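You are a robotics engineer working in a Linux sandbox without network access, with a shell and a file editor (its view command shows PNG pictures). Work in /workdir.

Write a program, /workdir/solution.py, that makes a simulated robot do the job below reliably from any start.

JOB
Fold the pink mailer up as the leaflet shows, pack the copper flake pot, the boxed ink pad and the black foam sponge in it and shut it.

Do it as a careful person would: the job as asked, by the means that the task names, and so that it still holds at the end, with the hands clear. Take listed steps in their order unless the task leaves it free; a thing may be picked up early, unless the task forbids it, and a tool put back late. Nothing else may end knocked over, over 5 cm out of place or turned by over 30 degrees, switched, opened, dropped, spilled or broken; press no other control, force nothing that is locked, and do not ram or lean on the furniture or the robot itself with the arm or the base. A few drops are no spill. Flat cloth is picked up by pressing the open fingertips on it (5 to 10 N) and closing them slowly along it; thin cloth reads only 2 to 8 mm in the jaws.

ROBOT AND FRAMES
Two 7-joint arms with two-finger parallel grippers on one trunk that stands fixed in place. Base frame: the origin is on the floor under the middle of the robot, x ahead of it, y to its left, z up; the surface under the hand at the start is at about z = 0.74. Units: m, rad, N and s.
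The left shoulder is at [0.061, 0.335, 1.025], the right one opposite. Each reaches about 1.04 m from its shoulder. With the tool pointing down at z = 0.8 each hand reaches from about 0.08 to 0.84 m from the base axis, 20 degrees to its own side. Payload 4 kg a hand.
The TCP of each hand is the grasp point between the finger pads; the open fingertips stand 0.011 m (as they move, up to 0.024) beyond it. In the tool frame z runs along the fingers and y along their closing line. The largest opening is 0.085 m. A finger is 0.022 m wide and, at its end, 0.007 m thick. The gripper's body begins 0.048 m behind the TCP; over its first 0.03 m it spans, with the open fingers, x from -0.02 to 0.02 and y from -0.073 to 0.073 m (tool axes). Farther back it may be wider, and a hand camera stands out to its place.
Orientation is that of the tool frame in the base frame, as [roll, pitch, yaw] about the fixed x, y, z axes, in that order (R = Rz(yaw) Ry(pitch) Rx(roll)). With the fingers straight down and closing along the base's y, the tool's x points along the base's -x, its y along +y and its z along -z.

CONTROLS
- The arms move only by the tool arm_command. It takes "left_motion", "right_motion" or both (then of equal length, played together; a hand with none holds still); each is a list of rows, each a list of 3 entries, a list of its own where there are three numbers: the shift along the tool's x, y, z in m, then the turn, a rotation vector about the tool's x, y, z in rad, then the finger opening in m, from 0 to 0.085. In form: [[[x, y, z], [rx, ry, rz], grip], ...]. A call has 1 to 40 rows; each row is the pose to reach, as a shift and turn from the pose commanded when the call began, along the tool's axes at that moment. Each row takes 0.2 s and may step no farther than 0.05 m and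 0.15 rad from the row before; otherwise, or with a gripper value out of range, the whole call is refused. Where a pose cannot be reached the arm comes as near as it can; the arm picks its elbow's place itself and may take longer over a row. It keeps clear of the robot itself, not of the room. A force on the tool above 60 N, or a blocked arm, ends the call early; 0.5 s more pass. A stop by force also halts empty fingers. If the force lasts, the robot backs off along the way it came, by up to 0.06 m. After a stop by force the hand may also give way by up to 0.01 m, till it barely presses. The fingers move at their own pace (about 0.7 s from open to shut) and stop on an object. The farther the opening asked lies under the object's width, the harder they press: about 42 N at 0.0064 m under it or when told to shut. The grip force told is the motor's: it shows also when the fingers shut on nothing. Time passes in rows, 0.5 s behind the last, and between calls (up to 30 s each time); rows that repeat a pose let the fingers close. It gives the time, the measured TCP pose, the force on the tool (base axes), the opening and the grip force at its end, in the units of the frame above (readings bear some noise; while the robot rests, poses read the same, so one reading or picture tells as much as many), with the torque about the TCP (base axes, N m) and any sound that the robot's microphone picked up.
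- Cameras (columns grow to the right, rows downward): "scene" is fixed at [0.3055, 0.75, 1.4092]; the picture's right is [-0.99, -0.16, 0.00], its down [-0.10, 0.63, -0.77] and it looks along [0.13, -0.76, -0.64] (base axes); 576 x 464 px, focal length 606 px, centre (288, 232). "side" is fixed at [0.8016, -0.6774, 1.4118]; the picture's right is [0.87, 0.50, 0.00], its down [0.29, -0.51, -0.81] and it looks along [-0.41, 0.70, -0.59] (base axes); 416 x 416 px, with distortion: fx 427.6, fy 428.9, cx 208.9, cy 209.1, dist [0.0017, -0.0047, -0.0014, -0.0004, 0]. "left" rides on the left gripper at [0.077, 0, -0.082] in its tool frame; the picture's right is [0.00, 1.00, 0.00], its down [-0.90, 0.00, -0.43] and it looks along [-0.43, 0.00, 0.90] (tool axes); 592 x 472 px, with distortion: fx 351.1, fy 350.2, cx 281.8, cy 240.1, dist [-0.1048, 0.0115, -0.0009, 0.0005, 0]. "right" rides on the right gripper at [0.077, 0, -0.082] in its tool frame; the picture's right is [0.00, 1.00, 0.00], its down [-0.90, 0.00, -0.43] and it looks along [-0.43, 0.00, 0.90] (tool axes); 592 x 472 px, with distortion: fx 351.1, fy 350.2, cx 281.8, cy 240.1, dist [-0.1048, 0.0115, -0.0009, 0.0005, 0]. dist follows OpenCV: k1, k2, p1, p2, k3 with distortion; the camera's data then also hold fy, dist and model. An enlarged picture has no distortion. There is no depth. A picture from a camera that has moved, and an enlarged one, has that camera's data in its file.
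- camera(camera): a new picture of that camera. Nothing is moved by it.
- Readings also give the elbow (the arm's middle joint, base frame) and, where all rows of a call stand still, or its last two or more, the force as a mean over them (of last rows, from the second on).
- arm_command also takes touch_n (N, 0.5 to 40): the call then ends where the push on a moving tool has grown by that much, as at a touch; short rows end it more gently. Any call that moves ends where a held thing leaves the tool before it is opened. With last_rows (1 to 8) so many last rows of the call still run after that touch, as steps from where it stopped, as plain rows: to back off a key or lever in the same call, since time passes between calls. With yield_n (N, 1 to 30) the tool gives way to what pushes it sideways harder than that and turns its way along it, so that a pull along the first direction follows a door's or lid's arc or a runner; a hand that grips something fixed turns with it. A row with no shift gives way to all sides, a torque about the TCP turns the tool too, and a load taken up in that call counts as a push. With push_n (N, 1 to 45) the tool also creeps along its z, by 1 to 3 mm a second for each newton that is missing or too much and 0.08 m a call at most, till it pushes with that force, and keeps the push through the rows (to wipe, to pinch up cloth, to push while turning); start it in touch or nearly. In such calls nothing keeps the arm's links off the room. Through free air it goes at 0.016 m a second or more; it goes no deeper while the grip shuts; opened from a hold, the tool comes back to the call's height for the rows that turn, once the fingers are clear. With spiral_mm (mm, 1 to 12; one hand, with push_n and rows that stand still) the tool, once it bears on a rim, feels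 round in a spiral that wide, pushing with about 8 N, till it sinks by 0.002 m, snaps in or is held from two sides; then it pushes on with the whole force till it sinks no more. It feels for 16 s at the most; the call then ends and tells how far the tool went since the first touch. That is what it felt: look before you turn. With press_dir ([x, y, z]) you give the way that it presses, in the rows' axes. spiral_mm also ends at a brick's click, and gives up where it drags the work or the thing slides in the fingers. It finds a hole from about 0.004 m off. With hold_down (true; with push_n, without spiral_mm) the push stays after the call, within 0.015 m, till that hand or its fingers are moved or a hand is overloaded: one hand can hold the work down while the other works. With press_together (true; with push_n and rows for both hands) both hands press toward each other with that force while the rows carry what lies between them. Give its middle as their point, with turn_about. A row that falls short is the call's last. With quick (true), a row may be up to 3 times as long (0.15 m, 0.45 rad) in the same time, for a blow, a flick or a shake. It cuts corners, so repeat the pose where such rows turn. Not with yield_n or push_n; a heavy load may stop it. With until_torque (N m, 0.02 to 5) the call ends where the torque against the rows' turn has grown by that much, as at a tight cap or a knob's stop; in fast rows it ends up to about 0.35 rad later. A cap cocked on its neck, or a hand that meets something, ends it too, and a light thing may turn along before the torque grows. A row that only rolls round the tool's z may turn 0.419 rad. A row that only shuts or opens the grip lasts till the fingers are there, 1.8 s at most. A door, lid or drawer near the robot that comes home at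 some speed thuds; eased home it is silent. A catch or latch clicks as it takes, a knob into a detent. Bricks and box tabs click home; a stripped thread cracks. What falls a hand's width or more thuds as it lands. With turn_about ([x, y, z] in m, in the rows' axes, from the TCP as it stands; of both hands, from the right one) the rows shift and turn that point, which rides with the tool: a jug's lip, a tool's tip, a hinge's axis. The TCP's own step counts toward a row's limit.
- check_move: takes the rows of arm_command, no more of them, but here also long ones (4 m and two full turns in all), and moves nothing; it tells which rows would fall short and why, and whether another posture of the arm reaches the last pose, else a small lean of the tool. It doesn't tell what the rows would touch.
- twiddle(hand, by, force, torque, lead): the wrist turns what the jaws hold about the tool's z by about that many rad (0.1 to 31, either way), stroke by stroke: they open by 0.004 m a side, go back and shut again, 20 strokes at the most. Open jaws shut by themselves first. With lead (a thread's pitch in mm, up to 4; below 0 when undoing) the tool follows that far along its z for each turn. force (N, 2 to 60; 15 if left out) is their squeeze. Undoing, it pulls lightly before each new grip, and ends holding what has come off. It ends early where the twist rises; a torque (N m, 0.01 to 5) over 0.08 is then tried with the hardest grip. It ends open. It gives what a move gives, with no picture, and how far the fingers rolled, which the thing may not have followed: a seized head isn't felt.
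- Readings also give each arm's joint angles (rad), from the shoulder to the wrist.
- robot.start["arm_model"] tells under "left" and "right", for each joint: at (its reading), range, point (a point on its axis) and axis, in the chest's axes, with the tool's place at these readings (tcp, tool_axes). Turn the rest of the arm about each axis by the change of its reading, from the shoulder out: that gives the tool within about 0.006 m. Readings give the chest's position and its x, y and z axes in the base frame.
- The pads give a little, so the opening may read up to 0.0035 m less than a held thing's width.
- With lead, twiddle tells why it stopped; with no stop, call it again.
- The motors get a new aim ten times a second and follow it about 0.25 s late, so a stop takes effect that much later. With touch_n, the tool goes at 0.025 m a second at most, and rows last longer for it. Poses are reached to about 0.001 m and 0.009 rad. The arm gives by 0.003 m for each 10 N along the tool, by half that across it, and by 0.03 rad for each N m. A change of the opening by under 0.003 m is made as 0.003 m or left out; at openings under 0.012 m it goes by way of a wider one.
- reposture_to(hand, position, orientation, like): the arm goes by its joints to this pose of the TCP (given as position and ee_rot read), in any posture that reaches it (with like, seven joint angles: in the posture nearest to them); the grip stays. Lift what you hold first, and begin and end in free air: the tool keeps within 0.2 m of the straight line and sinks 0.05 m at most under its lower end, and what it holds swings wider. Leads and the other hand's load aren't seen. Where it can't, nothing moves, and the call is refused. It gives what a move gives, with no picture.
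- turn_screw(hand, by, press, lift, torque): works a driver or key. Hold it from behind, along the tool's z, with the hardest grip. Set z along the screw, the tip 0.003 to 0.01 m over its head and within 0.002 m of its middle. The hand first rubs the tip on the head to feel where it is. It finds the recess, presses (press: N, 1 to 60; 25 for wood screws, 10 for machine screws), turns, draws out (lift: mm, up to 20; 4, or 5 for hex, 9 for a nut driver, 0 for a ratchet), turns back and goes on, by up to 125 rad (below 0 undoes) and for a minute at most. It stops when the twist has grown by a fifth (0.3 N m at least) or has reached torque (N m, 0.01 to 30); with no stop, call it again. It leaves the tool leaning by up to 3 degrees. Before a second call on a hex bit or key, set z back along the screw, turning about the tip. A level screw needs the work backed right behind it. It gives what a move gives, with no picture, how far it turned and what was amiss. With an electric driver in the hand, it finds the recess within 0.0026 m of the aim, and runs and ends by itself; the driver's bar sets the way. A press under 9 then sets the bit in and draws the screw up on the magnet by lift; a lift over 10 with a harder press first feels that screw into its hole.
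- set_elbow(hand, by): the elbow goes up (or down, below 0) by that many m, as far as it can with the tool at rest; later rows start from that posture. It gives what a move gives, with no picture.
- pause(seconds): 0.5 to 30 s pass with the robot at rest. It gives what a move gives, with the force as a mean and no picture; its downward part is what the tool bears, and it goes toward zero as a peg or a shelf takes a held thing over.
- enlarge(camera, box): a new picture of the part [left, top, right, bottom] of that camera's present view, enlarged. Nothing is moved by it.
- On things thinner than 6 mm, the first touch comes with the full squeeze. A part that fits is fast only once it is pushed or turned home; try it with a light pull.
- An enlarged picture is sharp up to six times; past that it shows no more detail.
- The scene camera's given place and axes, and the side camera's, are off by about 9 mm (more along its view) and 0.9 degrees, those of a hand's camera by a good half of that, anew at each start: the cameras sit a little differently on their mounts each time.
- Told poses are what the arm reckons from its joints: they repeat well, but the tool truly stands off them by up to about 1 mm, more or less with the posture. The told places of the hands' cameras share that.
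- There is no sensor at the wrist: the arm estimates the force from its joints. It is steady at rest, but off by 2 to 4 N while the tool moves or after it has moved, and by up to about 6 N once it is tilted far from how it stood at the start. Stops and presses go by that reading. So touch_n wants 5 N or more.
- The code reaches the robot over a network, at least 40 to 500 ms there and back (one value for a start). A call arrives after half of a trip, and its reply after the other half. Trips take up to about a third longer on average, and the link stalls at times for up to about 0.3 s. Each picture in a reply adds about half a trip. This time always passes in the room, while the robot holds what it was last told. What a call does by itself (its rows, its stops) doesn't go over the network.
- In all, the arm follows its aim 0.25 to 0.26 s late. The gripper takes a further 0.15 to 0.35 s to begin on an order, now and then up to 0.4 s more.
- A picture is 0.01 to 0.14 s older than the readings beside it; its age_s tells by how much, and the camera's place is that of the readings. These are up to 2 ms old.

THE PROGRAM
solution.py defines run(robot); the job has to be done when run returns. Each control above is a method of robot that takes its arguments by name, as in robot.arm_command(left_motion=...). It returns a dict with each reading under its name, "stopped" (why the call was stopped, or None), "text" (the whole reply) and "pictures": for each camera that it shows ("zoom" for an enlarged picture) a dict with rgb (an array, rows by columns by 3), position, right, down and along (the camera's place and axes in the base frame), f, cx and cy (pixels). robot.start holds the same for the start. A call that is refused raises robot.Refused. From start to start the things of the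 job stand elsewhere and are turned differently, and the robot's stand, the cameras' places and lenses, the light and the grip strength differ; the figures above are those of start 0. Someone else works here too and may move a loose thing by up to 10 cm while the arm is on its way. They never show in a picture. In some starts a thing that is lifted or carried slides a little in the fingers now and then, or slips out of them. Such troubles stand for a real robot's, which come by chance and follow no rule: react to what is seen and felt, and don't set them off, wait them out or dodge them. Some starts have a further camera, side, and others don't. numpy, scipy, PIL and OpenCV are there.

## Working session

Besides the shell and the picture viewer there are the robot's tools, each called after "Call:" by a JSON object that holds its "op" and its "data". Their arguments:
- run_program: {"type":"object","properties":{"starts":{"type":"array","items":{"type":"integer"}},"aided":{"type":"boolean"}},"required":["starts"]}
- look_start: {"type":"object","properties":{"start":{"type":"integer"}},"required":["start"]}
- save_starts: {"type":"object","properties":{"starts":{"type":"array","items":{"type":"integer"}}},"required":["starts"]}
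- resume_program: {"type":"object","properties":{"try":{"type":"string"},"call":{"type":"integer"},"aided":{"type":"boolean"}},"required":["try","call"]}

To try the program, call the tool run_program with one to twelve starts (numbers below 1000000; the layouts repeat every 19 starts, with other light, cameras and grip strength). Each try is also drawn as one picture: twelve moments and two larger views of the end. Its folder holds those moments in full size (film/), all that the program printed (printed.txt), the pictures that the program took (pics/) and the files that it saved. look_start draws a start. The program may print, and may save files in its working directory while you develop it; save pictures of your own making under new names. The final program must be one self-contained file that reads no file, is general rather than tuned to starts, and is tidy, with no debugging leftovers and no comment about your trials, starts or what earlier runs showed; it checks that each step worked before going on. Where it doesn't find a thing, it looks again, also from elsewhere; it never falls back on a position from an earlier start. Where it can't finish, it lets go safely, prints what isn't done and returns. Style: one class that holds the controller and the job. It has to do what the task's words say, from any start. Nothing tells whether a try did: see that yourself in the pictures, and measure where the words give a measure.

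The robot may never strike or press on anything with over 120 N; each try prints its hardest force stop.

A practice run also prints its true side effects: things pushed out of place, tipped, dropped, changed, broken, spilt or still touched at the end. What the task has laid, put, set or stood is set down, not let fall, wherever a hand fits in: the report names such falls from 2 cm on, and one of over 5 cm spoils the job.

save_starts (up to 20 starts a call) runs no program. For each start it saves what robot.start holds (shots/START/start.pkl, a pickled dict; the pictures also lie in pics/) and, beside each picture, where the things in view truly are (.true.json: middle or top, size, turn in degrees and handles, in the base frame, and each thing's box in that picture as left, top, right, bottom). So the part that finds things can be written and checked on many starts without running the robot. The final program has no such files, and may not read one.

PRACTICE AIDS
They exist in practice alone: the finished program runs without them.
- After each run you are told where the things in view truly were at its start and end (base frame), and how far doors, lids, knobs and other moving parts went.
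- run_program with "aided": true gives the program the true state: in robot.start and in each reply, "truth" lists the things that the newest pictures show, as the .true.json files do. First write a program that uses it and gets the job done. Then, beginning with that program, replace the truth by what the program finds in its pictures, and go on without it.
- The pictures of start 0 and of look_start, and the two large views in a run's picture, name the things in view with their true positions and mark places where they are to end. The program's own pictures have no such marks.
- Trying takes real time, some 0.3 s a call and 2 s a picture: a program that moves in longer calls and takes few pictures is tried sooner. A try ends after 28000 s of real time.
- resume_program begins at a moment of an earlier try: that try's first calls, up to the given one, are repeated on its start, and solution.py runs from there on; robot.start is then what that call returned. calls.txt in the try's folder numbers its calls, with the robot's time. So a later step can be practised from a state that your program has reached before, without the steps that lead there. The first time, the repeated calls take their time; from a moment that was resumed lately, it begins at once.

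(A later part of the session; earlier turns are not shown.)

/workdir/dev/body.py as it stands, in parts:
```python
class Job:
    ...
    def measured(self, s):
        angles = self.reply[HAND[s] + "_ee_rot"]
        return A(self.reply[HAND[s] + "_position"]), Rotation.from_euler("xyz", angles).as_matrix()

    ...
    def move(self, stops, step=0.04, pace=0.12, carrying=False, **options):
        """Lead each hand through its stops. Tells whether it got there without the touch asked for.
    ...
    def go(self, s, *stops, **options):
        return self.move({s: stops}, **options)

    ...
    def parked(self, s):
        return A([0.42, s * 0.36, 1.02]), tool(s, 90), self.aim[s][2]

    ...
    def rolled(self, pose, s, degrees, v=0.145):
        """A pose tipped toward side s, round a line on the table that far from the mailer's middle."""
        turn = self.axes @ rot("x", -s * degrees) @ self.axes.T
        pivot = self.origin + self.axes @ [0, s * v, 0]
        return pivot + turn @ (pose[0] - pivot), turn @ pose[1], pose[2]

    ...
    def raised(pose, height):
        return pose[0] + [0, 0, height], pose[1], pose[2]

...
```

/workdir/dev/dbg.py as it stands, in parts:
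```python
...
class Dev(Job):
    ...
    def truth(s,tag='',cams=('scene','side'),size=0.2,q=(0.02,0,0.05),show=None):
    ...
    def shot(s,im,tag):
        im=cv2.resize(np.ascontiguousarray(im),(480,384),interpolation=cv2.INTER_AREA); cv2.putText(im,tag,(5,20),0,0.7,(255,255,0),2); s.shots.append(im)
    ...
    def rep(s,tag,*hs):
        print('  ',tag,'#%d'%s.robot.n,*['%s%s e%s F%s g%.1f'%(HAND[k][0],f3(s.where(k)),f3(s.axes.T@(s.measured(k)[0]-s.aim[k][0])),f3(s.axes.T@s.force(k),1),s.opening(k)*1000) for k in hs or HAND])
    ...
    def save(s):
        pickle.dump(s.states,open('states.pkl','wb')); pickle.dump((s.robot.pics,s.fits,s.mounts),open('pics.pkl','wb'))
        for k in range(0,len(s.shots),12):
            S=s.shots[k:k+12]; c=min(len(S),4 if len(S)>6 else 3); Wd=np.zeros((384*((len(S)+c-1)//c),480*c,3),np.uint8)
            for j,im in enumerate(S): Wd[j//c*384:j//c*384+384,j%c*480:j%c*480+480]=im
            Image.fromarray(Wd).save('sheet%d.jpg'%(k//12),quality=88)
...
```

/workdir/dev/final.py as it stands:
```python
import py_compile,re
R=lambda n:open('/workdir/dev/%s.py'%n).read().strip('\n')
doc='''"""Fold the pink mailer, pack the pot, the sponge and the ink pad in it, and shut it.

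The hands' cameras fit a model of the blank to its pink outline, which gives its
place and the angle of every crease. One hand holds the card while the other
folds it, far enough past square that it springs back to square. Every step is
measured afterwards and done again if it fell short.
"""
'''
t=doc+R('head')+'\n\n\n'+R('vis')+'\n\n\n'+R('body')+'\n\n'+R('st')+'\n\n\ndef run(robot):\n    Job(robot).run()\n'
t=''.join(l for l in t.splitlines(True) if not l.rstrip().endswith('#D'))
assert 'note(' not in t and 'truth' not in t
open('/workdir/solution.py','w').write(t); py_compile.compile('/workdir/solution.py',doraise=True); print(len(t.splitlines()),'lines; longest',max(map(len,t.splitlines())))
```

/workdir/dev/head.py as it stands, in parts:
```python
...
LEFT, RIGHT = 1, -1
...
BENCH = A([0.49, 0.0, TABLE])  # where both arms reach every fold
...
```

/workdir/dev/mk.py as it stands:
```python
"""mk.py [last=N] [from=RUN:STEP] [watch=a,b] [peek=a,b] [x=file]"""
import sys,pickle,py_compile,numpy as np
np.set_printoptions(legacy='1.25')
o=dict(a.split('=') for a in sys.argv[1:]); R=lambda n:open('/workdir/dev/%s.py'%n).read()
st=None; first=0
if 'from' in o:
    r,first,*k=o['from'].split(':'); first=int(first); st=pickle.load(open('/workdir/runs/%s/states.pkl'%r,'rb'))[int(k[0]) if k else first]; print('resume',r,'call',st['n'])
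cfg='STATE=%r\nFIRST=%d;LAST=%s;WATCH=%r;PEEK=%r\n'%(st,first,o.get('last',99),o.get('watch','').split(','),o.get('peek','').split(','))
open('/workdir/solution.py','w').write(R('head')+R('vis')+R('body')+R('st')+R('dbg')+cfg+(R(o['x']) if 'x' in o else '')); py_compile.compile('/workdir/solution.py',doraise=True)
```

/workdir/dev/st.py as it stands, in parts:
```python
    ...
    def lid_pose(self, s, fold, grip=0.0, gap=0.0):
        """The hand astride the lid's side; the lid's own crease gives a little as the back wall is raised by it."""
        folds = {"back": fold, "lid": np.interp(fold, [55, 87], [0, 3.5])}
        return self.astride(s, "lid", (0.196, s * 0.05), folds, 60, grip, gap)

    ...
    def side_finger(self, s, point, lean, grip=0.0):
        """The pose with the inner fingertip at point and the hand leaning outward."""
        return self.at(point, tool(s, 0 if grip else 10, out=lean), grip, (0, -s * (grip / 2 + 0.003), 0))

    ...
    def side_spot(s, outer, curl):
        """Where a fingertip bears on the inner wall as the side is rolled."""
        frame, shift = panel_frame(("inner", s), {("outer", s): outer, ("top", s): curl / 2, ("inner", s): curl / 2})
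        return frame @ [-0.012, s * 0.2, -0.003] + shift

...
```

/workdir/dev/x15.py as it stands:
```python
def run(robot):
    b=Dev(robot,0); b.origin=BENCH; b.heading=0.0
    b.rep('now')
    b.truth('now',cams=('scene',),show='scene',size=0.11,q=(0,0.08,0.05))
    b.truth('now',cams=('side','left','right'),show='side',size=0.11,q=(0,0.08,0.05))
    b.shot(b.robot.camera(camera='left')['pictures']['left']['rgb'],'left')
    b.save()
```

Call:
{"op": "resume_program", "data": {"try": "085_start82113", "call": 312, "aided": true}}

```text
start 82113: the program ran to its end; ended at 665 s after 7 calls; force stops 0; side effects: order box lid is still touched; order box right dust is still touched; order box left inner is still touched; picture: runs/087_start82113/film.png
truly, at the start (base frame, m): pink mailer middle [0.566, 0.035, 0.741], turned -29.0 degrees; copper flake pot middle [0.468, 0.332, 0.756], turned -164.0 degrees; pink mailer inside top [0.568, 0.039, 0.743], turned -29.0 degrees; boxed ink pad middle [0.493, -0.274, 0.751], turned -66.0 degrees; black foam sponge middle [0.595, -0.34, 0.749]; pink mailer left back ear middle [0.508, 0.167, 0.741], turned to 0.0 degrees (shut 90.0, open 0.0); pink mailer left lid wing middle [0.56, 0.239, 0.741], turned to 0.0 degrees (shut 90.0, open 0.0); pink mailer left outer wall middle [0.457, 0.097, 0.741], turned to -0.0 degrees (shut 90.0, open 0.0); pink mailer left wall top middle [0.427, 0.114, 0.741], turned to 0.0 degrees (shut 90.0, open 0.0); pink mailer back wall middle [0.609, 0.112, 0.741], turned to -0.0 degrees (shut 90.0, open 0.0); pink mailer left inner wall middle [0.397, 0.131, 0.741], turned to 0.0 degrees (shut 90.0, open 0.0); pink mailer lid middle [0.652, 0.187, 0.741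], turned to -0.0 degrees (shut 90.0, open 0.0); pink mailer left front ear middle [0.423, 0.017, 0.741], turned to -0.0 degrees (shut 90.0, open 0.0); pink mailer tuck flap middle [0.692, 0.259, 0.741], turned to -0.0 degrees (shut 90.0, open 0.0); pink mailer front wall middle [0.523, -0.041, 0.741], turned to 0.0 degrees (shut 90.0, open 0.0); pink mailer right back ear middle [0.709, 0.054, 0.741], turned to 0.0 degrees (shut 90.0, open 0.0)
truly, at the end (base frame, m): pink mailer middle [0.49, -0.014, 0.748], turned -85.0 degrees; copper flake pot middle [0.459, 0.44, 0.756], turned -163.0 degrees; pink mailer inside top [0.494, -0.014, 0.749], turned -85.0 degrees; boxed ink pad middle [0.48, -0.441, 0.751], turned -66.0 degrees; black foam sponge middle [0.601, -0.441, 0.749]; pink mailer left inner wall middle [0.484, 0.103, 0.794], turned to 9.5 degrees (shut 90.0, open 0.0); pink mailer right lid wing middle [0.583, -0.111, 0.858], turned to 4.1 degrees (shut 90.0, open 0.0); pink mailer left wall top middle [0.479, 0.133, 0.777], turned to 115.1 degrees (shut 90.0, open 0.0); pink mailer left front ear middle [0.453, 0.07, 0.782], turned to 95.6 degrees (shut 90.0, open 0.0); pink mailer left outer wall middle [0.48, 0.107, 0.761], turned to 26.2 degrees (shut 90.0, open 0.0); pink mailer left back ear middle [0.519, 0.077, 0.776], turned to 95.0 degrees (shut 90.0, open 0.0); pink mailer lid middle [0.574, -0.006, 0.856], turned to -6.4 degrees (shut 90.0, open 0.0); pink mailer tuck flap middle [0.599, -0.003, 0.935], turned to 0.0 degrees (shut 90.0, open 0.0); pink mailer left lid wing middle [0.565, 0.099, 0.856], turned to -0.7 degrees (shut 90.0, open 0.0); pink mailer right wall top middle [0.505, -0.103, 0.811], turned to 93.6 degrees (shut 90.0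, open 0.0); pink mailer right back ear middle [0.535, -0.1, 0.777], turned to 89.5 degrees (shut 90.0, open 0.0)
truly, parts that move: pink mailer left back ear turns from 90 (shut) to 0 (open) degrees: 0 at the start, -1.3 to 172 on the way, 95 at the end; pink mailer left lid wing turns from 90 (shut) to 0 (open) degrees: 0 at the start, -2.6 to 1.4 on the way, -0.7 at the end; pink mailer left outer wall turns from 90 (shut) to 0 (open) degrees: -0 at the start, -0 to 26.2 on the way, 26.2 at the end; pink mailer left wall top turns from 90 (shut) to 0 (open) degrees: 0 at the start, 0 to 115.1 on the way, 115.1 at the end; pink mailer back wall turns from 90 (shut) to 0 (open) degrees: -0 at the start, -0 to 136.4 on the way, 88.1 at the end; pink mailer left inner wall turns from 90 (shut) to 0 (open) degrees: 0 at the start, 0 to 13.8 on the way, 9.5 at the end; pink mailer lid turns from 90 (shut) to 0 (open) degrees: -0 at the start, -6.4 to 5.4 on the way, -6.4 at the end; pink mailer left front ear turns from 90 (shut) to 0 (open) degrees: -0 at the start, -34.5 to 172 on the way, 95.6 at the end
   now #0 l[-12 88 74] e[0 0 0] F[2 9 6] g59.7 r[97 -52 141] e[0 0 0] F[-2 -6 8] g5.1
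  #2 now Lbe=95 Lfe=96 Li=10 Lo=26 Lt=115 Rbe=90 Rt=94 Rw=4 lid=-6 ('[0 -14 8]', 5, 6)
  #6 now Lbe=95 Lfe=96 Li=10 Lo=26 Lt=115 Rbe=90 Rt=94 Rw=4 lid=-6 ('[0 -14 8]', 5, 6)
```

Call:
{"op": "resume_program", "data": {"try": "085_start82113", "call": 314, "aided": true}}

```text
start 82113: the program ran to its end; ended at 671 s after 7 calls; force stops 0; side effects: order box lid is still touched; order box right dust is still touched; order box left inner is still touched; picture: runs/088_start82113/film.png
truly, at the start (base frame, m): pink mailer middle [0.566, 0.035, 0.741], turned -29.0 degrees; copper flake pot middle [0.468, 0.332, 0.756], turned -164.0 degrees; pink mailer inside top [0.568, 0.039, 0.743], turned -29.0 degrees; boxed ink pad middle [0.493, -0.274, 0.751], turned -66.0 degrees; black foam sponge middle [0.595, -0.34, 0.749]; pink mailer left back ear middle [0.508, 0.167, 0.741], turned to 0.0 degrees (shut 90.0, open 0.0); pink mailer left lid wing middle [0.56, 0.239, 0.741], turned to 0.0 degrees (shut 90.0, open 0.0); pink mailer left outer wall middle [0.457, 0.097, 0.741], turned to -0.0 degrees (shut 90.0, open 0.0); pink mailer left wall top middle [0.427, 0.114, 0.741], turned to 0.0 degrees (shut 90.0, open 0.0); pink mailer back wall middle [0.609, 0.112, 0.741], turned to -0.0 degrees (shut 90.0, open 0.0); pink mailer left inner wall middle [0.397, 0.131, 0.741], turned to 0.0 degrees (shut 90.0, open 0.0); pink mailer lid middle [0.652, 0.187, 0.741], turned to -0.0 degrees (shut 90.0, open 0.0); pink mailer left front ear middle [0.423, 0.017, 0.741], turned to -0.0 degrees (shut 90.0, open 0.0); pink mailer tuck flap middle [0.692, 0.259, 0.741], turned to -0.0 degrees (shut 90.0, open 0.0); pink mailer front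 wall middle [0.523, -0.041, 0.741], turned to 0.0 degrees (shut 90.0, open 0.0); pink mailer right back ear middle [0.709, 0.054, 0.741], turned to 0.0 degrees (shut 90.0, open 0.0)
truly, at the end (base frame, m): pink mailer middle [0.489, -0.002, 0.741], turned -90.0 degrees; copper flake pot middle [0.459, 0.44, 0.756], turned -163.0 degrees; pink mailer inside top [0.493, -0.002, 0.743], turned -90.0 degrees; boxed ink pad middle [0.48, -0.441, 0.751], turned -66.0 degrees; black foam sponge middle [0.601, -0.441, 0.749]; pink mailer left front ear middle [0.455, 0.084, 0.772], turned to 97.2 degrees (shut 90.0, open 0.0); pink mailer left inner wall middle [0.488, 0.118, 0.763], turned to 12.1 degrees (shut 90.0, open 0.0); pink mailer left back ear middle [0.522, 0.085, 0.773], turned to 96.9 degrees (shut 90.0, open 0.0); pink mailer right lid wing middle [0.549, -0.107, 0.86], turned to 1.8 degrees (shut 90.0, open 0.0); pink mailer left outer wall middle [0.488, 0.123, 0.745], turned to 7.2 degrees (shut 90.0, open 0.0); pink mailer lid middle [0.549, -0.002, 0.859], turned to 3.7 degrees (shut 90.0, open 0.0); pink mailer left wall top middle [0.488, 0.151, 0.751], turned to 141.7 degrees (shut 90.0, open 0.0); pink mailer tuck flap middle [0.549, -0.002, 0.942], turned to 0.0 degrees (shut 90.0, open 0.0); pink mailer left lid wing middle [0.548, 0.103, 0.86], turned to -0.7 degrees (shut 90.0, open 0.0); pink mailer front wall middle [0.431, -0.003, 0.773], turned to 88.0 degrees (shut 90.0, open 0.0); pink mailer right wall top middle [0.489, -0.092, 0.804], turned to 93.6 degrees (shut 90.0, open 0.0)
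truly, parts that move: pink mailer left back ear turns from 90 (shut) to 0 (open) degrees: 0 at the start, 0 to 99 on the way, 96.9 at the end; pink mailer left lid wing turns from 90 (shut) to 0 (open) degrees: 0 at the start, -0.7 to 0 on the way, -0.7 at the end; pink mailer left outer wall turns from 90 (shut) to 0 (open) degrees: -0 at the start, -0 to 26.2 on the way, 7.2 at the end; pink mailer left wall top turns from 90 (shut) to 0 (open) degrees: 0 at the start, 0 to 141.7 on the way, 141.7 at the end; pink mailer back wall turns from 90 (shut) to 0 (open) degrees: -0 at the start, -0 to -0 on the way, -0 at the end; pink mailer left inner wall turns from 90 (shut) to 0 (open) degrees: 0 at the start, 0 to 12.1 on the way, 12.1 at the end; pink mailer lid turns from 90 (shut) to 0 (open) degrees: -0 at the start, -6.4 to 4.3 on the way, 3.7 at the end; pink mailer left front ear turns from 90 (shut) to 0 (open) degrees: -0 at the start, -0 to 99 on the way, 97.2 at the end
   now #0 l[-11 81 35] e[0 0 0] F[2 0 2] g27.9 r[58 -49 144] e[0 0 0] F[-3 -4 6] g2.9
  #2 now F=88 Lbe=97 Lfe=97 Li=12 Lo=7 Lt=142 Rt=94 Rw=2 lid=4 ('[-1 -2 1]', 0, 0)
  #6 now F=88 Lbe=97 Lfe=97 Li=12 Lo=7 Lt=142 Rt=94 Rw=2 lid=4 ('[-1 -2 1]', 0, 0)
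```

Call:
{"op": "resume_program", "data": {"try": "085_start82113", "call": 318, "aided": true}}

```text
start 82113: the program ran to its end; ended at 681 s after 7 calls; force stops 0; side effects: order box left front ear is still touched; order box lid is still touched; order box right dust is still touched; order box left back ear is still touched; order box left inner is still touched; picture: runs/089_start82113/film.png
truly, at the start (base frame, m): pink mailer middle [0.566, 0.035, 0.741], turned -29.0 degrees; copper flake pot middle [0.468, 0.332, 0.756], turned -164.0 degrees; pink mailer inside top [0.568, 0.039, 0.743], turned -29.0 degrees; boxed ink pad middle [0.493, -0.274, 0.751], turned -66.0 degrees; black foam sponge middle [0.595, -0.34, 0.749]; pink mailer left back ear middle [0.508, 0.167, 0.741], turned to 0.0 degrees (shut 90.0, open 0.0); pink mailer left lid wing middle [0.56, 0.239, 0.741], turned to 0.0 degrees (shut 90.0, open 0.0); pink mailer left outer wall middle [0.457, 0.097, 0.741], turned to -0.0 degrees (shut 90.0, open 0.0); pink mailer left wall top middle [0.427, 0.114, 0.741], turned to 0.0 degrees (shut 90.0, open 0.0); pink mailer back wall middle [0.609, 0.112, 0.741], turned to -0.0 degrees (shut 90.0, open 0.0); pink mailer left inner wall middle [0.397, 0.131, 0.741], turned to 0.0 degrees (shut 90.0, open 0.0); pink mailer lid middle [0.652, 0.187, 0.741], turned to -0.0 degrees (shut 90.0, open 0.0); pink mailer left front ear middle [0.423, 0.017, 0.741], turned to -0.0 degrees (shut 90.0, open 0.0); pink mailer tuck flap middle [0.692, 0.259, 0.741], turned to -0.0 degrees (shut 90.0, open 0.0); pink mailer front wall middle [0.523, -0.041, 0.741], turned to 0.0 degrees (shut 90.0, open 0.0); pink mailer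 right back ear middle [0.709, 0.054, 0.741], turned to 0.0 degrees (shut 90.0, open 0.0)
truly, at the end (base frame, m): pink mailer middle [0.493, -0.001, 0.741], turned -90.0 degrees; copper flake pot middle [0.459, 0.44, 0.756], turned -163.0 degrees; pink mailer inside top [0.497, -0.001, 0.743], turned -90.0 degrees; boxed ink pad middle [0.48, -0.441, 0.751], turned -66.0 degrees; black foam sponge middle [0.601, -0.441, 0.749]; pink mailer left back ear middle [0.524, 0.088, 0.771], turned to 91.6 degrees (shut 90.0, open 0.0); pink mailer left front ear middle [0.461, 0.089, 0.772], turned to 91.6 degrees (shut 90.0, open 0.0); pink mailer left inner wall middle [0.494, 0.123, 0.749], turned to 76.5 degrees (shut 90.0, open 0.0); pink mailer left outer wall middle [0.494, 0.124, 0.741], turned to -0.0 degrees (shut 90.0, open 0.0); pink mailer right lid wing middle [0.547, -0.106, 0.86], turned to 0.2 degrees (shut 90.0, open 0.0); pink mailer left wall top middle [0.494, 0.155, 0.745], turned to 102.1 degrees (shut 90.0, open 0.0); pink mailer lid middle [0.548, -0.001, 0.859], turned to -1.6 degrees (shut 90.0, open 0.0); pink mailer tuck flap middle [0.549, -0.001, 0.942], turned to 0.0 degrees (shut 90.0, open 0.0); pink mailer left lid wing middle [0.549, 0.104, 0.86], turned to -0.7 degrees (shut 90.0, open 0.0); pink mailer back wall middle [0.548, -0.001, 0.773], turned to 91.2 degrees (shut 90.0, open 0.0); pink mailer right wall top middle [0.492, -0.091, 0.804], turned to 93.6 degrees (shut 90.0, open 0.0)
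truly, parts that move: pink mailer left back ear turns from 90 (shut) to 0 (open) degrees: 0 at the start, 0 to 101.2 on the way, 91.6 at the end; pink mailer left lid wing turns from 90 (shut) to 0 (open) degrees: 0 at the start, -0.7 to 0 on the way, -0.7 at the end; pink mailer left outer wall turns from 90 (shut) to 0 (open) degrees: -0 at the start, -0.2 to 26.2 on the way, -0 at the end; pink mailer left wall top turns from 90 (shut) to 0 (open) degrees: 0 at the start, 0 to 155.4 on the way, 102.1 at the end; pink mailer back wall turns from 90 (shut) to 0 (open) degrees: -0 at the start, -0 to 91.2 on the way, 91.2 at the end; pink mailer left inner wall turns from 90 (shut) to 0 (open) degrees: 0 at the start, 0 to 76.5 on the way, 76.5 at the end; pink mailer lid turns from 90 (shut) to 0 (open) degrees: -0 at the start, -6.4 to 5.7 on the way, -1.6 at the end; pink mailer left front ear turns from 90 (shut) to 0 (open) degrees: -0 at the start, -0 to 101.8 on the way, 91.6 at the end
   now #0 l[27 88 17] e[0 0 0] F[-2 -2 23] g3.2 r[57 -49 144] e[0 0 0] F[-4 -1 7] g3.2
  #2 now B=91 Lbe=92 Lfe=92 Li=76 Lt=102 Rt=94 lid=-2 ('[2 -1 1]', 0, 0)
  #6 now B=91 Lbe=92 Lfe=92 Li=76 Lt=102 Rt=94 lid=-2 ('[3 -1 1]', 0, 0)
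```

```bash
cd /workdir && python3 dev/final.py; python3 - <<'E'
from PIL import Image
ims=[Image.open('runs/%03d_start82113/sheet0.jpg'%k) for k in (87,88,89)]
W=Image.new('RGB',(ims[0].width,sum(i.height for i in ims)))
y=0
for i in ims: W.paste(i,(0,y)); y+=i.height
W=W.resize((W.width*3//4,W.height*3//4)); W.save('tmp/g82113.png'); print(W.size)
E
grep -h "side88" runs/*/log.txt | grep "Lo=" | grep -v "Ro=" | cut -c1-120 | tail -30
```

```text
1202 lines; longest 120
(1080, 864)
  #277 side88 F=88 Lbe=90 Lfe=90 Li=9 Lo=90 Lt=32 Rt=94 lid=-4 ('[9 -9 12]', 1, 11)
```

View /workdir/tmp/g82113.png

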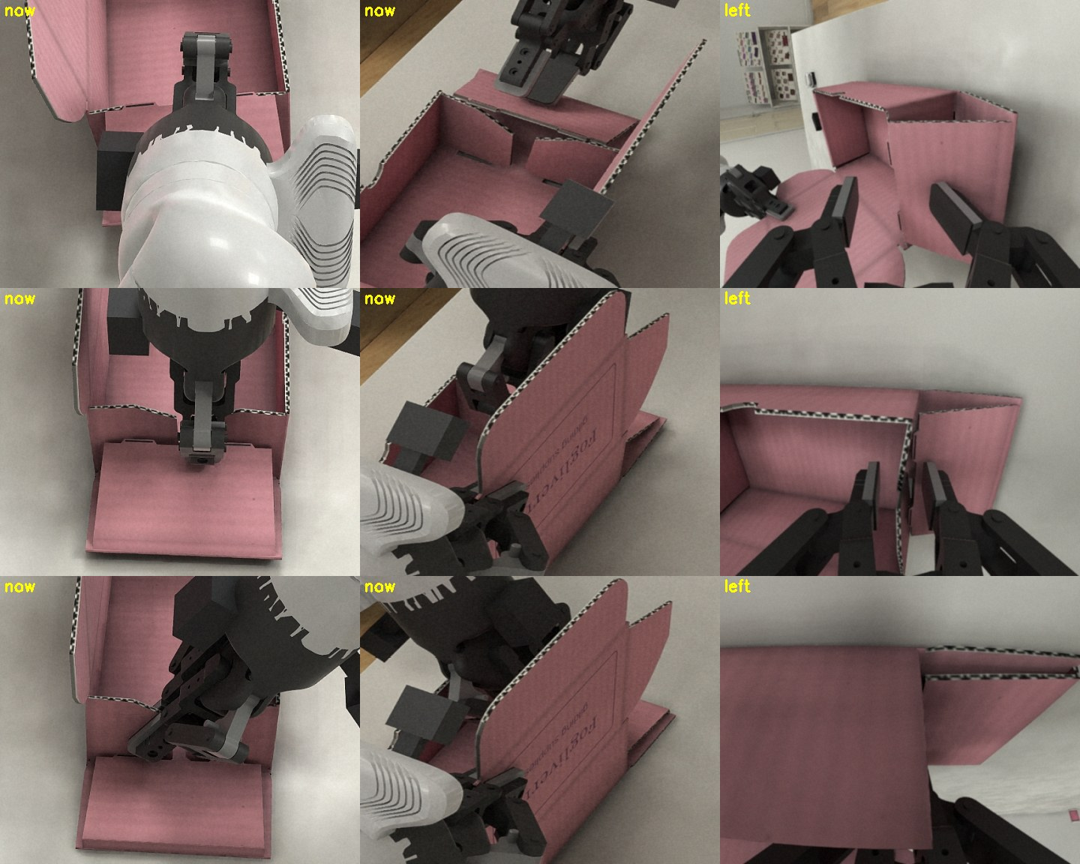

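```bash
cd /workdir && cat > dev/x16.py <<'E'
def run(robot):
    b=Dev(robot,0); b.origin=BENCH; b.heading=0.0; s=LEFT
    arc = [b.side_finger(s, b.side_spot(s, a, a / 2), 52) for a in (22, 36, 50)]
    arc += [b.side_finger(s, b.side_spot(s, 50 + 38 * k, 25 + 25 * k), 52 + 6 * k, 0.012 + 0.045 * k) for k in np.linspace(0, 1, 10)]
    b.aim={LEFT:arc[0],RIGHT:b.lid_pose(RIGHT,72)}
    def look(t):
        b.rep(t); b.truth(t,cams=('scene','side'),show='side',size=0.11,q=(0,0.13,0.05))
        b.shot(b.robot.camera(camera='left')['pictures']['left']['rgb'],t)
    look('a22')
    for t,p in (('a36',arc[1:2]),('a50',arc[2:3]),('k0',arc[3:4]),('k3',arc[4:7]),('k9',arc[7:])):
        b.go(s,*p,step=0.02); look(t)
    b.save()
E
python3 dev/mk.py x=x16
```

```text
(no output)
```

Call:
{"op": "resume_program", "data": {"try": "085_start82113", "call": 311, "aided": true}}

```text
start 82113: the program ran to its end; ended at 671 s after 29 calls; force stops 0; side effects: order box lid is still touched; order box right dust is still touched; order box left inner is still touched; picture: runs/090_start82113/film.png
truly, at the start (base frame, m): pink mailer middle [0.566, 0.035, 0.741], turned -29.0 degrees; copper flake pot middle [0.468, 0.332, 0.756], turned -164.0 degrees; pink mailer inside top [0.568, 0.039, 0.743], turned -29.0 degrees; boxed ink pad middle [0.493, -0.274, 0.751], turned -66.0 degrees; black foam sponge middle [0.595, -0.34, 0.749]; pink mailer left back ear middle [0.508, 0.167, 0.741], turned to 0.0 degrees (shut 90.0, open 0.0); pink mailer left lid wing middle [0.56, 0.239, 0.741], turned to 0.0 degrees (shut 90.0, open 0.0); pink mailer left outer wall middle [0.457, 0.097, 0.741], turned to -0.0 degrees (shut 90.0, open 0.0); pink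 mailer left wall top middle [0.427, 0.114, 0.741], turned to 0.0 degrees (shut 90.0, open 0.0); pink mailer back wall middle [0.609, 0.112, 0.741], turned to -0.0 degrees (shut 90.0, open 0.0); pink mailer left inner wall middle [0.397, 0.131, 0.741], turned to 0.0 degrees (shut 90.0, open 0.0); pink mailer lid middle [0.652, 0.187, 0.741], turned to -0.0 degrees (shut 90.0, open 0.0); pink mailer left front ear middle [0.423, 0.017, 0.741], turned to -0.0 degrees (shut 90.0, open 0.0); pink mailer tuck flap middle [0.692, 0.259, 0.741], turned to -0.0 degrees (shut 90.0, open 0.0); pink mailer front wall middle [0.523, -0.041, 0.741], turned to 0.0 degrees (shut 90.0, open 0.0); pink mailer right back ear middle [0.709, 0.054, 0.741], turned to 0.0 degrees (shut 90.0, open 0.0)
truly, at the end (base frame, m): pink mailer middle [0.485, -0.01, 0.76], turned -88.0 degrees; copper flake pot middle [0.459, 0.44, 0.756], turned -163.0 degrees; pink mailer inside top [0.489, -0.01, 0.76], turned -88.0 degrees; boxed ink pad middle [0.48, -0.441, 0.751], turned -66.0 degrees; black foam sponge middle [0.601, -0.441, 0.749]; pink mailer left front ear middle [0.459, 0.076, 0.797], turned to 98.8 degrees (shut 90.0, open 0.0); pink mailer left inner wall middle [0.485, 0.111, 0.775], turned to 13.1 degrees (shut 90.0, open 0.0); pink mailer right lid wing middle [0.581, -0.109, 0.858], turned to 2.4 degrees (shut 90.0, open 0.0); pink mailer left outer wall middle [0.481, 0.115, 0.76], turned to 5.2 degrees (shut 90.0, open 0.0); pink mailer left back ear middle [0.523, 0.078, 0.779], turned to 98.4 degrees (shut 90.0, open 0.0); pink mailer left wall top middle [0.481, 0.143, 0.764], turned to 144.8 degrees (shut 90.0, open 0.0); pink mailer lid middle [0.578, -0.004, 0.855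], turned to 3.9 degrees (shut 90.0, open 0.0); pink mailer tuck flap middle [0.602, -0.001, 0.934], turned to 0.0 degrees (shut 90.0, open 0.0); pink mailer left lid wing middle [0.574, 0.101, 0.853], turned to -0.7 degrees (shut 90.0, open 0.0); pink mailer right wall top middle [0.507, -0.098, 0.822], turned to 93.6 degrees (shut 90.0, open 0.0); pink mailer front wall middle [0.439, -0.011, 0.806], turned to 87.9 degrees (shut 90.0, open 0.0)
truly, parts that move: pink mailer left back ear turns from 90 (shut) to 0 (open) degrees: 0 at the start, -1.3 to 172 on the way, 98.4 at the end; pink mailer left lid wing turns from 90 (shut) to 0 (open) degrees: 0 at the start, -2.6 to 1.4 on the way, -0.7 at the end; pink mailer left outer wall turns from 90 (shut) to 0 (open) degrees: -0 at the start, -0 to 21.4 on the way, 5.2 at the end; pink mailer left wall top turns from 90 (shut) to 0 (open) degrees: 0 at the start, 0 to 144.8 on the way, 144.8 at the end; pink mailer back wall turns from 90 (shut) to 0 (open) degrees: -0 at the start, -0 to 136.4 on the way, 87.9 at the end; pink mailer left inner wall turns from 90 (shut) to 0 (open) degrees: 0 at the start, 0 to 18 on the way, 13.1 at the end; pink mailer lid turns from 90 (shut) to 0 (open) degrees: -0 at the start, -1.6 to 5.8 on the way, 3.9 at the end; pink mailer left front ear turns from 90 (shut) to 0 (open) degrees: -0 at the start, -34.5 to 172 on the way, 98.8 at the end
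   a22 #0 l[-12 196 43] e[1 3 1] F[3 8 2] g0.0 r[101 -56 145] e[4 -6 9] F[2 -10 16] g4.4
  #3 a22 B=88 Li=14 Lo=6 Lt=14 Rbe=90 Ri=86 Ro=90 Rt=94 Rw=2 ('[3 -20 19]', 4, 15)
   a36 #5 l[-11 178 69] e[1 2 1] F[4 5 2] g0.0 r[97 -51 142] e[0 -2 6] F[-1 -6 10] g4.4
  #8 a36 Lbe=88 Lfe=88 Li=18 Lo=7 Lt=38 Rbe=90 Rt=94 Rw=2 ('[-3 -14 17]', 4, 14)
   a50 #10 l[-13 154 88] e[-0 1 -0] F[3 4 -1] g0.0 r[97 -52 141] e[-0 -2 5] F[-1 -5 8] g3.6
  #13 a50 Lbe=88 Lfe=88 Li=18 Lo=14 Lt=56 Rbe=90 Rt=94 Rw=2 lid=4 ('[-5 -11 19]', 3, 16)
   k0 #15 l[-12 157 83] e[0 0 0] F[0 3 0] g11.6 r[97 -51 140] e[-0 -2 5] F[-1 -4 8] g3.2
  #18 k0 Lbe=88 Lfe=88 Li=17 Lo=12 Lt=61 Rbe=90 Rt=94 Rw=2 lid=6 ('[-5 -10 21]', 2, 18)
   k3 #20 l[-12 134 88] e[0 0 0] F[2 6 2] g26.8 r[97 -51 140] e[-0 -1 5] F[-1 -4 7] g3.2
  #23 k3 Lbe=88 Lfe=88 Li=16 Lo=21 Lt=76 Rbe=90 Rt=94 Rw=2 lid=6 ('[-5 -10 22]', 2, 18)
   k9 #25 l[-12 86 73] e[-0 0 1] F[3 4 2] g57.6 r[96 -51 140] e[-0 -1 5] F[-1 -4 8] g3.2
  #28 k9 F=88 Lbe=98 Lfe=99 Li=13 Lo=5 Lt=145 Rt=94 Rw=2 lid=4 ('[-5 -10 20]', 2, 17)
```

View /workdir/runs/090_start82113/sheet0.jpg

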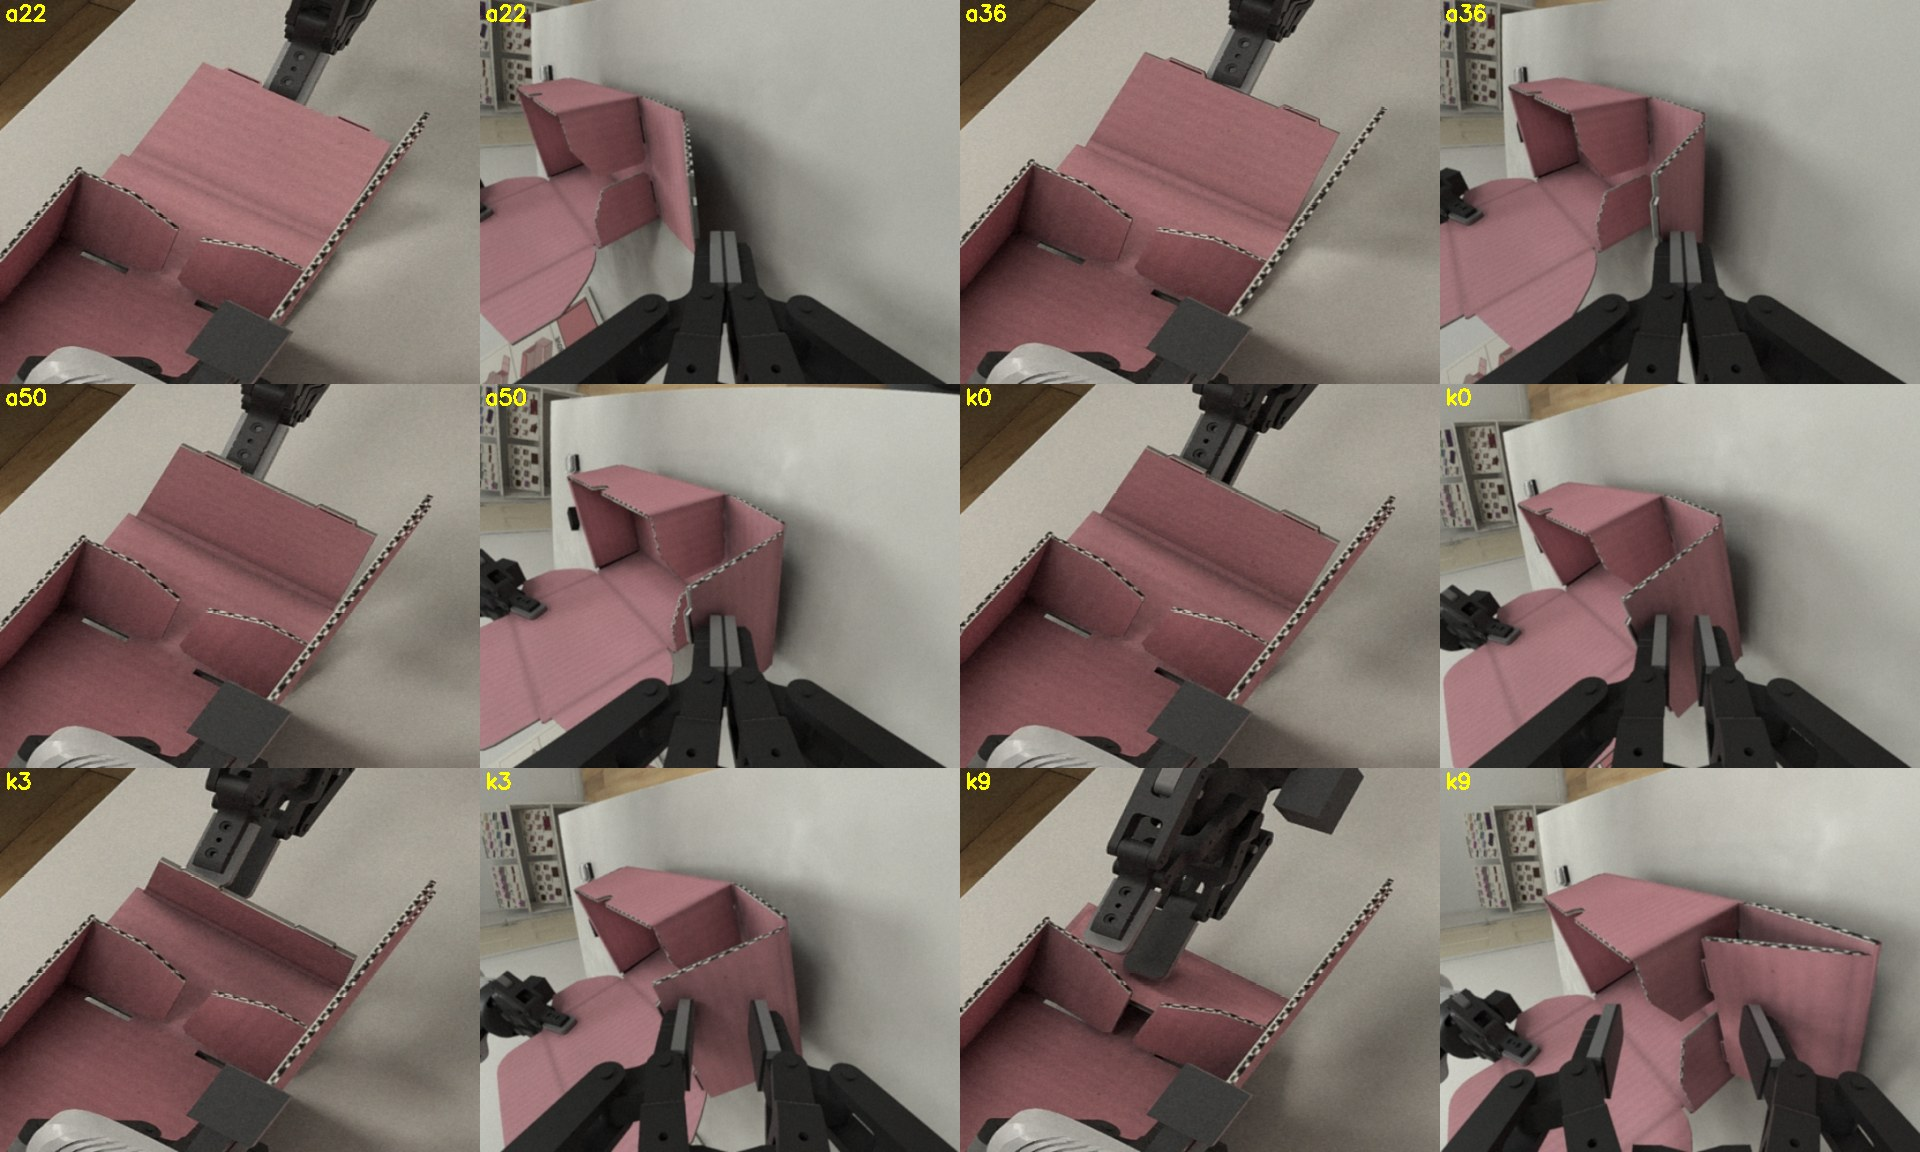

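```bash
cd /workdir && cat > dev/x17.py <<'E'
def run(robot):
    b=Dev(robot,0); b.origin=BENCH; b.heading=0.0; s=LEFT
    arc = [b.side_finger(s, b.side_spot(s, a, a / 2), 52) for a in (22, 36, 50)]
    arc += [b.side_finger(s, b.side_spot(s, 50 + 38 * k, 25 + 25 * k), 52 + 6 * k, 0.012 + 0.045 * k) for k in np.linspace(0, 1, 10)]
    b.aim={LEFT:b.parked(LEFT),RIGHT:(*b.measured(RIGHT),0.0)}
    def look(t):
        b.rep(t); b.truth(t,cams=('scene','side'),show='side',size=0.11,q=(0,0.13,0.05))
    b.go(-s,b.lid_pose(-s,87),step=0.01); look('held')
    level = b.aim[-s]
    ready, under = (b.side_finger(s, [-0.012, s * v, 0.012], 52) for v in (0.245, 0.2))
    b.move({-s: [b.rolled(level, -s, 7)], s: [b.raised(ready, 0.08), ready]}); look('ready')
    print([ (k,t['centre']) for k,t in b.robot.fresh.items() if 'left inner' in k])
    b.go(s, under, step=0.02); look('under')
    b.move({-s: [level], s: arc[:1]}, step=0.015)
    look('a22')
    for t,p in (('a36',arc[1:2]),('a50',arc[2:3]),('k3',arc[3:7]),('k9',arc[7:])):
        b.go(s,*p,step=0.02); look(t)
    b.save()
E
python3 dev/mk.py x=x17
```

```text
(no output)
```

Call:
{"op": "resume_program", "data": {"try": "085_start82113", "call": 306, "aided": true}}

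```text
start 82113: the program ran to its end; ended at 668 s after 32 calls; force stops 0; side effects: order box lid is still touched; order box right dust is still touched; order box left inner is still touched; picture: runs/091_start82113/film.png
truly, at the start (base frame, m): pink mailer middle [0.566, 0.035, 0.741], turned -29.0 degrees; copper flake pot middle [0.468, 0.332, 0.756], turned -164.0 degrees; pink mailer inside top [0.568, 0.039, 0.743], turned -29.0 degrees; boxed ink pad middle [0.493, -0.274, 0.751], turned -66.0 degrees; black foam sponge middle [0.595, -0.34, 0.749]; pink mailer left back ear middle [0.508, 0.167, 0.741], turned to 0.0 degrees (shut 90.0, open 0.0); pink mailer left lid wing middle [0.56, 0.239, 0.741], turned to 0.0 degrees (shut 90.0, open 0.0); pink mailer left outer wall middle [0.457, 0.097, 0.741], turned to -0.0 degrees (shut 90.0, open 0.0); pink mailer left wall top middle [0.427, 0.114, 0.741], turned to 0.0 degrees (shut 90.0, open 0.0); pink mailer back wall middle [0.609, 0.112, 0.741], turned to -0.0 degrees (shut 90.0, open 0.0); pink mailer left inner wall middle [0.397, 0.131, 0.741], turned to 0.0 degrees (shut 90.0, open 0.0); pink mailer lid middle [0.652, 0.187, 0.741], turned to -0.0 degrees (shut 90.0, open 0.0); pink mailer left front ear middle [0.423, 0.017, 0.741], turned to -0.0 degrees (shut 90.0, open 0.0); pink mailer tuck flap middle [0.692, 0.259, 0.741], turned to -0.0 degrees (shut 90.0, open 0.0); pink mailer front wall middle [0.523, -0.041, 0.741], turned to 0.0 degrees (shut 90.0, open 0.0); pink mailer right back ear middle [0.709, 0.054, 0.741], turned to 0.0 degrees (shut 90.0, open 0.0)
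truly, at the end (base frame, m): pink mailer middle [0.494, -0.003, 0.742], turned -90.0 degrees; copper flake pot middle [0.459, 0.44, 0.756], turned -163.0 degrees; pink mailer inside top [0.498, -0.003, 0.743], turned -90.0 degrees; boxed ink pad middle [0.48, -0.441, 0.751], turned -66.0 degrees; black foam sponge middle [0.601, -0.441, 0.749]; pink mailer left wall top middle [0.494, 0.089, 0.808], turned to 21.8 degrees (shut 90.0, open 0.0); pink mailer left inner wall middle [0.494, 0.07, 0.836], turned to 13.2 degrees (shut 90.0, open 0.0); pink mailer right lid wing middle [0.55, -0.108, 0.86], turned to -0.2 degrees (shut 90.0, open 0.0); pink mailer left outer wall middle [0.494, 0.09, 0.773], turned to 90.4 degrees (shut 90.0, open 0.0); pink mailer left front ear middle [0.462, 0.087, 0.773], turned to 90.0 degrees (shut 90.0, open 0.0); pink mailer left back ear middle [0.525, 0.087, 0.771], turned to 90.0 degrees (shut 90.0, open 0.0); pink mailer lid middle [0.549, -0.002, 0.86], turned to 0.1 degrees (shut 90.0, open 0.0); pink mailer left lid wing middle [0.549, 0.103, 0.86], turned to -0.7 degrees (shut 90.0, open 0.0); pink mailer tuck flap middle [0.548, -0.002, 0.942], turned to 0.0 degrees (shut 90.0, open 0.0); pink mailer right wall top middle [0.494, -0.093, 0.805], turned to 93.7 degrees (shut 90.0, open 0.0); pink mailer front wall middle [0.437, -0.003, 0.773], turned to 87.9 degrees (shut 90.0, open 0.0)
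truly, parts that move: pink mailer left back ear turns from 90 (shut) to 0 (open) degrees: 0 at the start, -1.3 to 172 on the way, 90 at the end; pink mailer left lid wing turns from 90 (shut) to 0 (open) degrees: 0 at the start, -2.6 to 1.4 on the way, -0.7 at the end; pink mailer left outer wall turns from 90 (shut) to 0 (open) degrees: -0 at the start, -0 to 90.4 on the way, 90.4 at the end; pink mailer left wall top turns from 90 (shut) to 0 (open) degrees: 0 at the start, 0 to 21.8 on the way, 21.8 at the end; pink mailer back wall turns from 90 (shut) to 0 (open) degrees: -0 at the start, -0 to 136.4 on the way, 90.7 at the end; pink mailer left inner wall turns from 90 (shut) to 0 (open) degrees: 0 at the start, 0 to 13.2 on the way, 13.2 at the end; pink mailer lid turns from 90 (shut) to 0 (open) degrees: -0 at the start, -0.8 to 5.4 on the way, 0.1 at the end; pink mailer left front ear turns from 90 (shut) to 0 (open) degrees: -0 at the start, -34.5 to 172 on the way, 90 at the end
   held #1 l[-70 360 256] e[0 -0 0] F[2 1 1] g0.0 r[58 -50 141] e[-1 -0 -0] F[-1 1 4] g3.2
  #4 held B=91 F=88 Rbe=90 Rfe=90 Ri=86 Ro=90 Rt=94 ('[5 -1 2]', 0, 0)
   ready #5 l[-13 247 9] e[-0 -0 -0] F[0 2 1] g0.0 r[59 -68 151] e[-0 -0 -0] F[-0 0 2] g3.2
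  #8 ready B=91 Rbe=90 Ri=86 Ro=90 Rt=94 ('[6 -2 19]', 0, 7)
[('pink mailer left inner wall', [0.497, 0.191, 0.785])]
   under #9 l[-13 202 10] e[0 -0 0] F[2 4 1] g0.0 r[59 -68 151] e[-0 -0 -0] F[-0 0 1] g3.2
  #12 under B=91 Rbe=90 Ri=86 Ro=90 Rt=94 ('[6 -2 18]', 0, 7)
   a22 #13 l[-13 192 42] e[-0 -1 -0] F[2 3 -1] g0.0 r[58 -50 141] e[-1 -0 0] F[-0 -2 3] g2.9
  #16 a22 Lfe=88 Li=7 Lo=22 Lt=8 Rbe=90 Ri=86 Ro=90 Rt=94 lid=2 ('[2 -1 4]', 0, 2)
   a36 #17 l[-12 176 68] e[0 -0 0] F[1 2 -1] g0.0 r[58 -50 142] e[-1 -1 0] F[-1 -2 2] g2.9
  #20 a36 Lbe=88 Lfe=88 Li=7 Lo=38 Lt=8 Rbe=90 Rt=94 lid=2 ('[2 -1 4]', 0, 2)
   a50 #21 l[-13 153 87] e[-0 0 -1] F[2 5 -1] g0.0 r[58 -50 142] e[-1 -1 0] F[-1 -2 2] g3.2
  #24 a50 Lbe=88 Lfe=88 Li=6 Lo=53 Lt=7 Rbe=90 Rt=94 lid=2 ('[2 -1 4]', 0, 2)
   k3 #25 l[-12 134 87] e[-0 -0 -0] F[2 4 0] g26.8 r[58 -51 141] e[-1 -1 0] F[0 -2 0] g3.2
  #28 k3 Lbe=88 Lfe=88 Li=6 Lo=69 Lt=6 Rbe=90 Rt=94 ('[4 -2 2]', 0, 0)
   k9 #29 l[-12 86 73] e[0 1 1] F[3 5 5] g57.6 r[58 -51 141] e[-1 -1 0] F[0 -3 1] g3.2
  #32 k9 F=88 Lbe=90 Lfe=90 Li=13 Lo=90 Lt=22 Rt=94 ('[4 -3 2]', 0, 0)
```

```bash
cd /workdir && python3 dev/final.py
```

```text
1202 lines; longest 120
```

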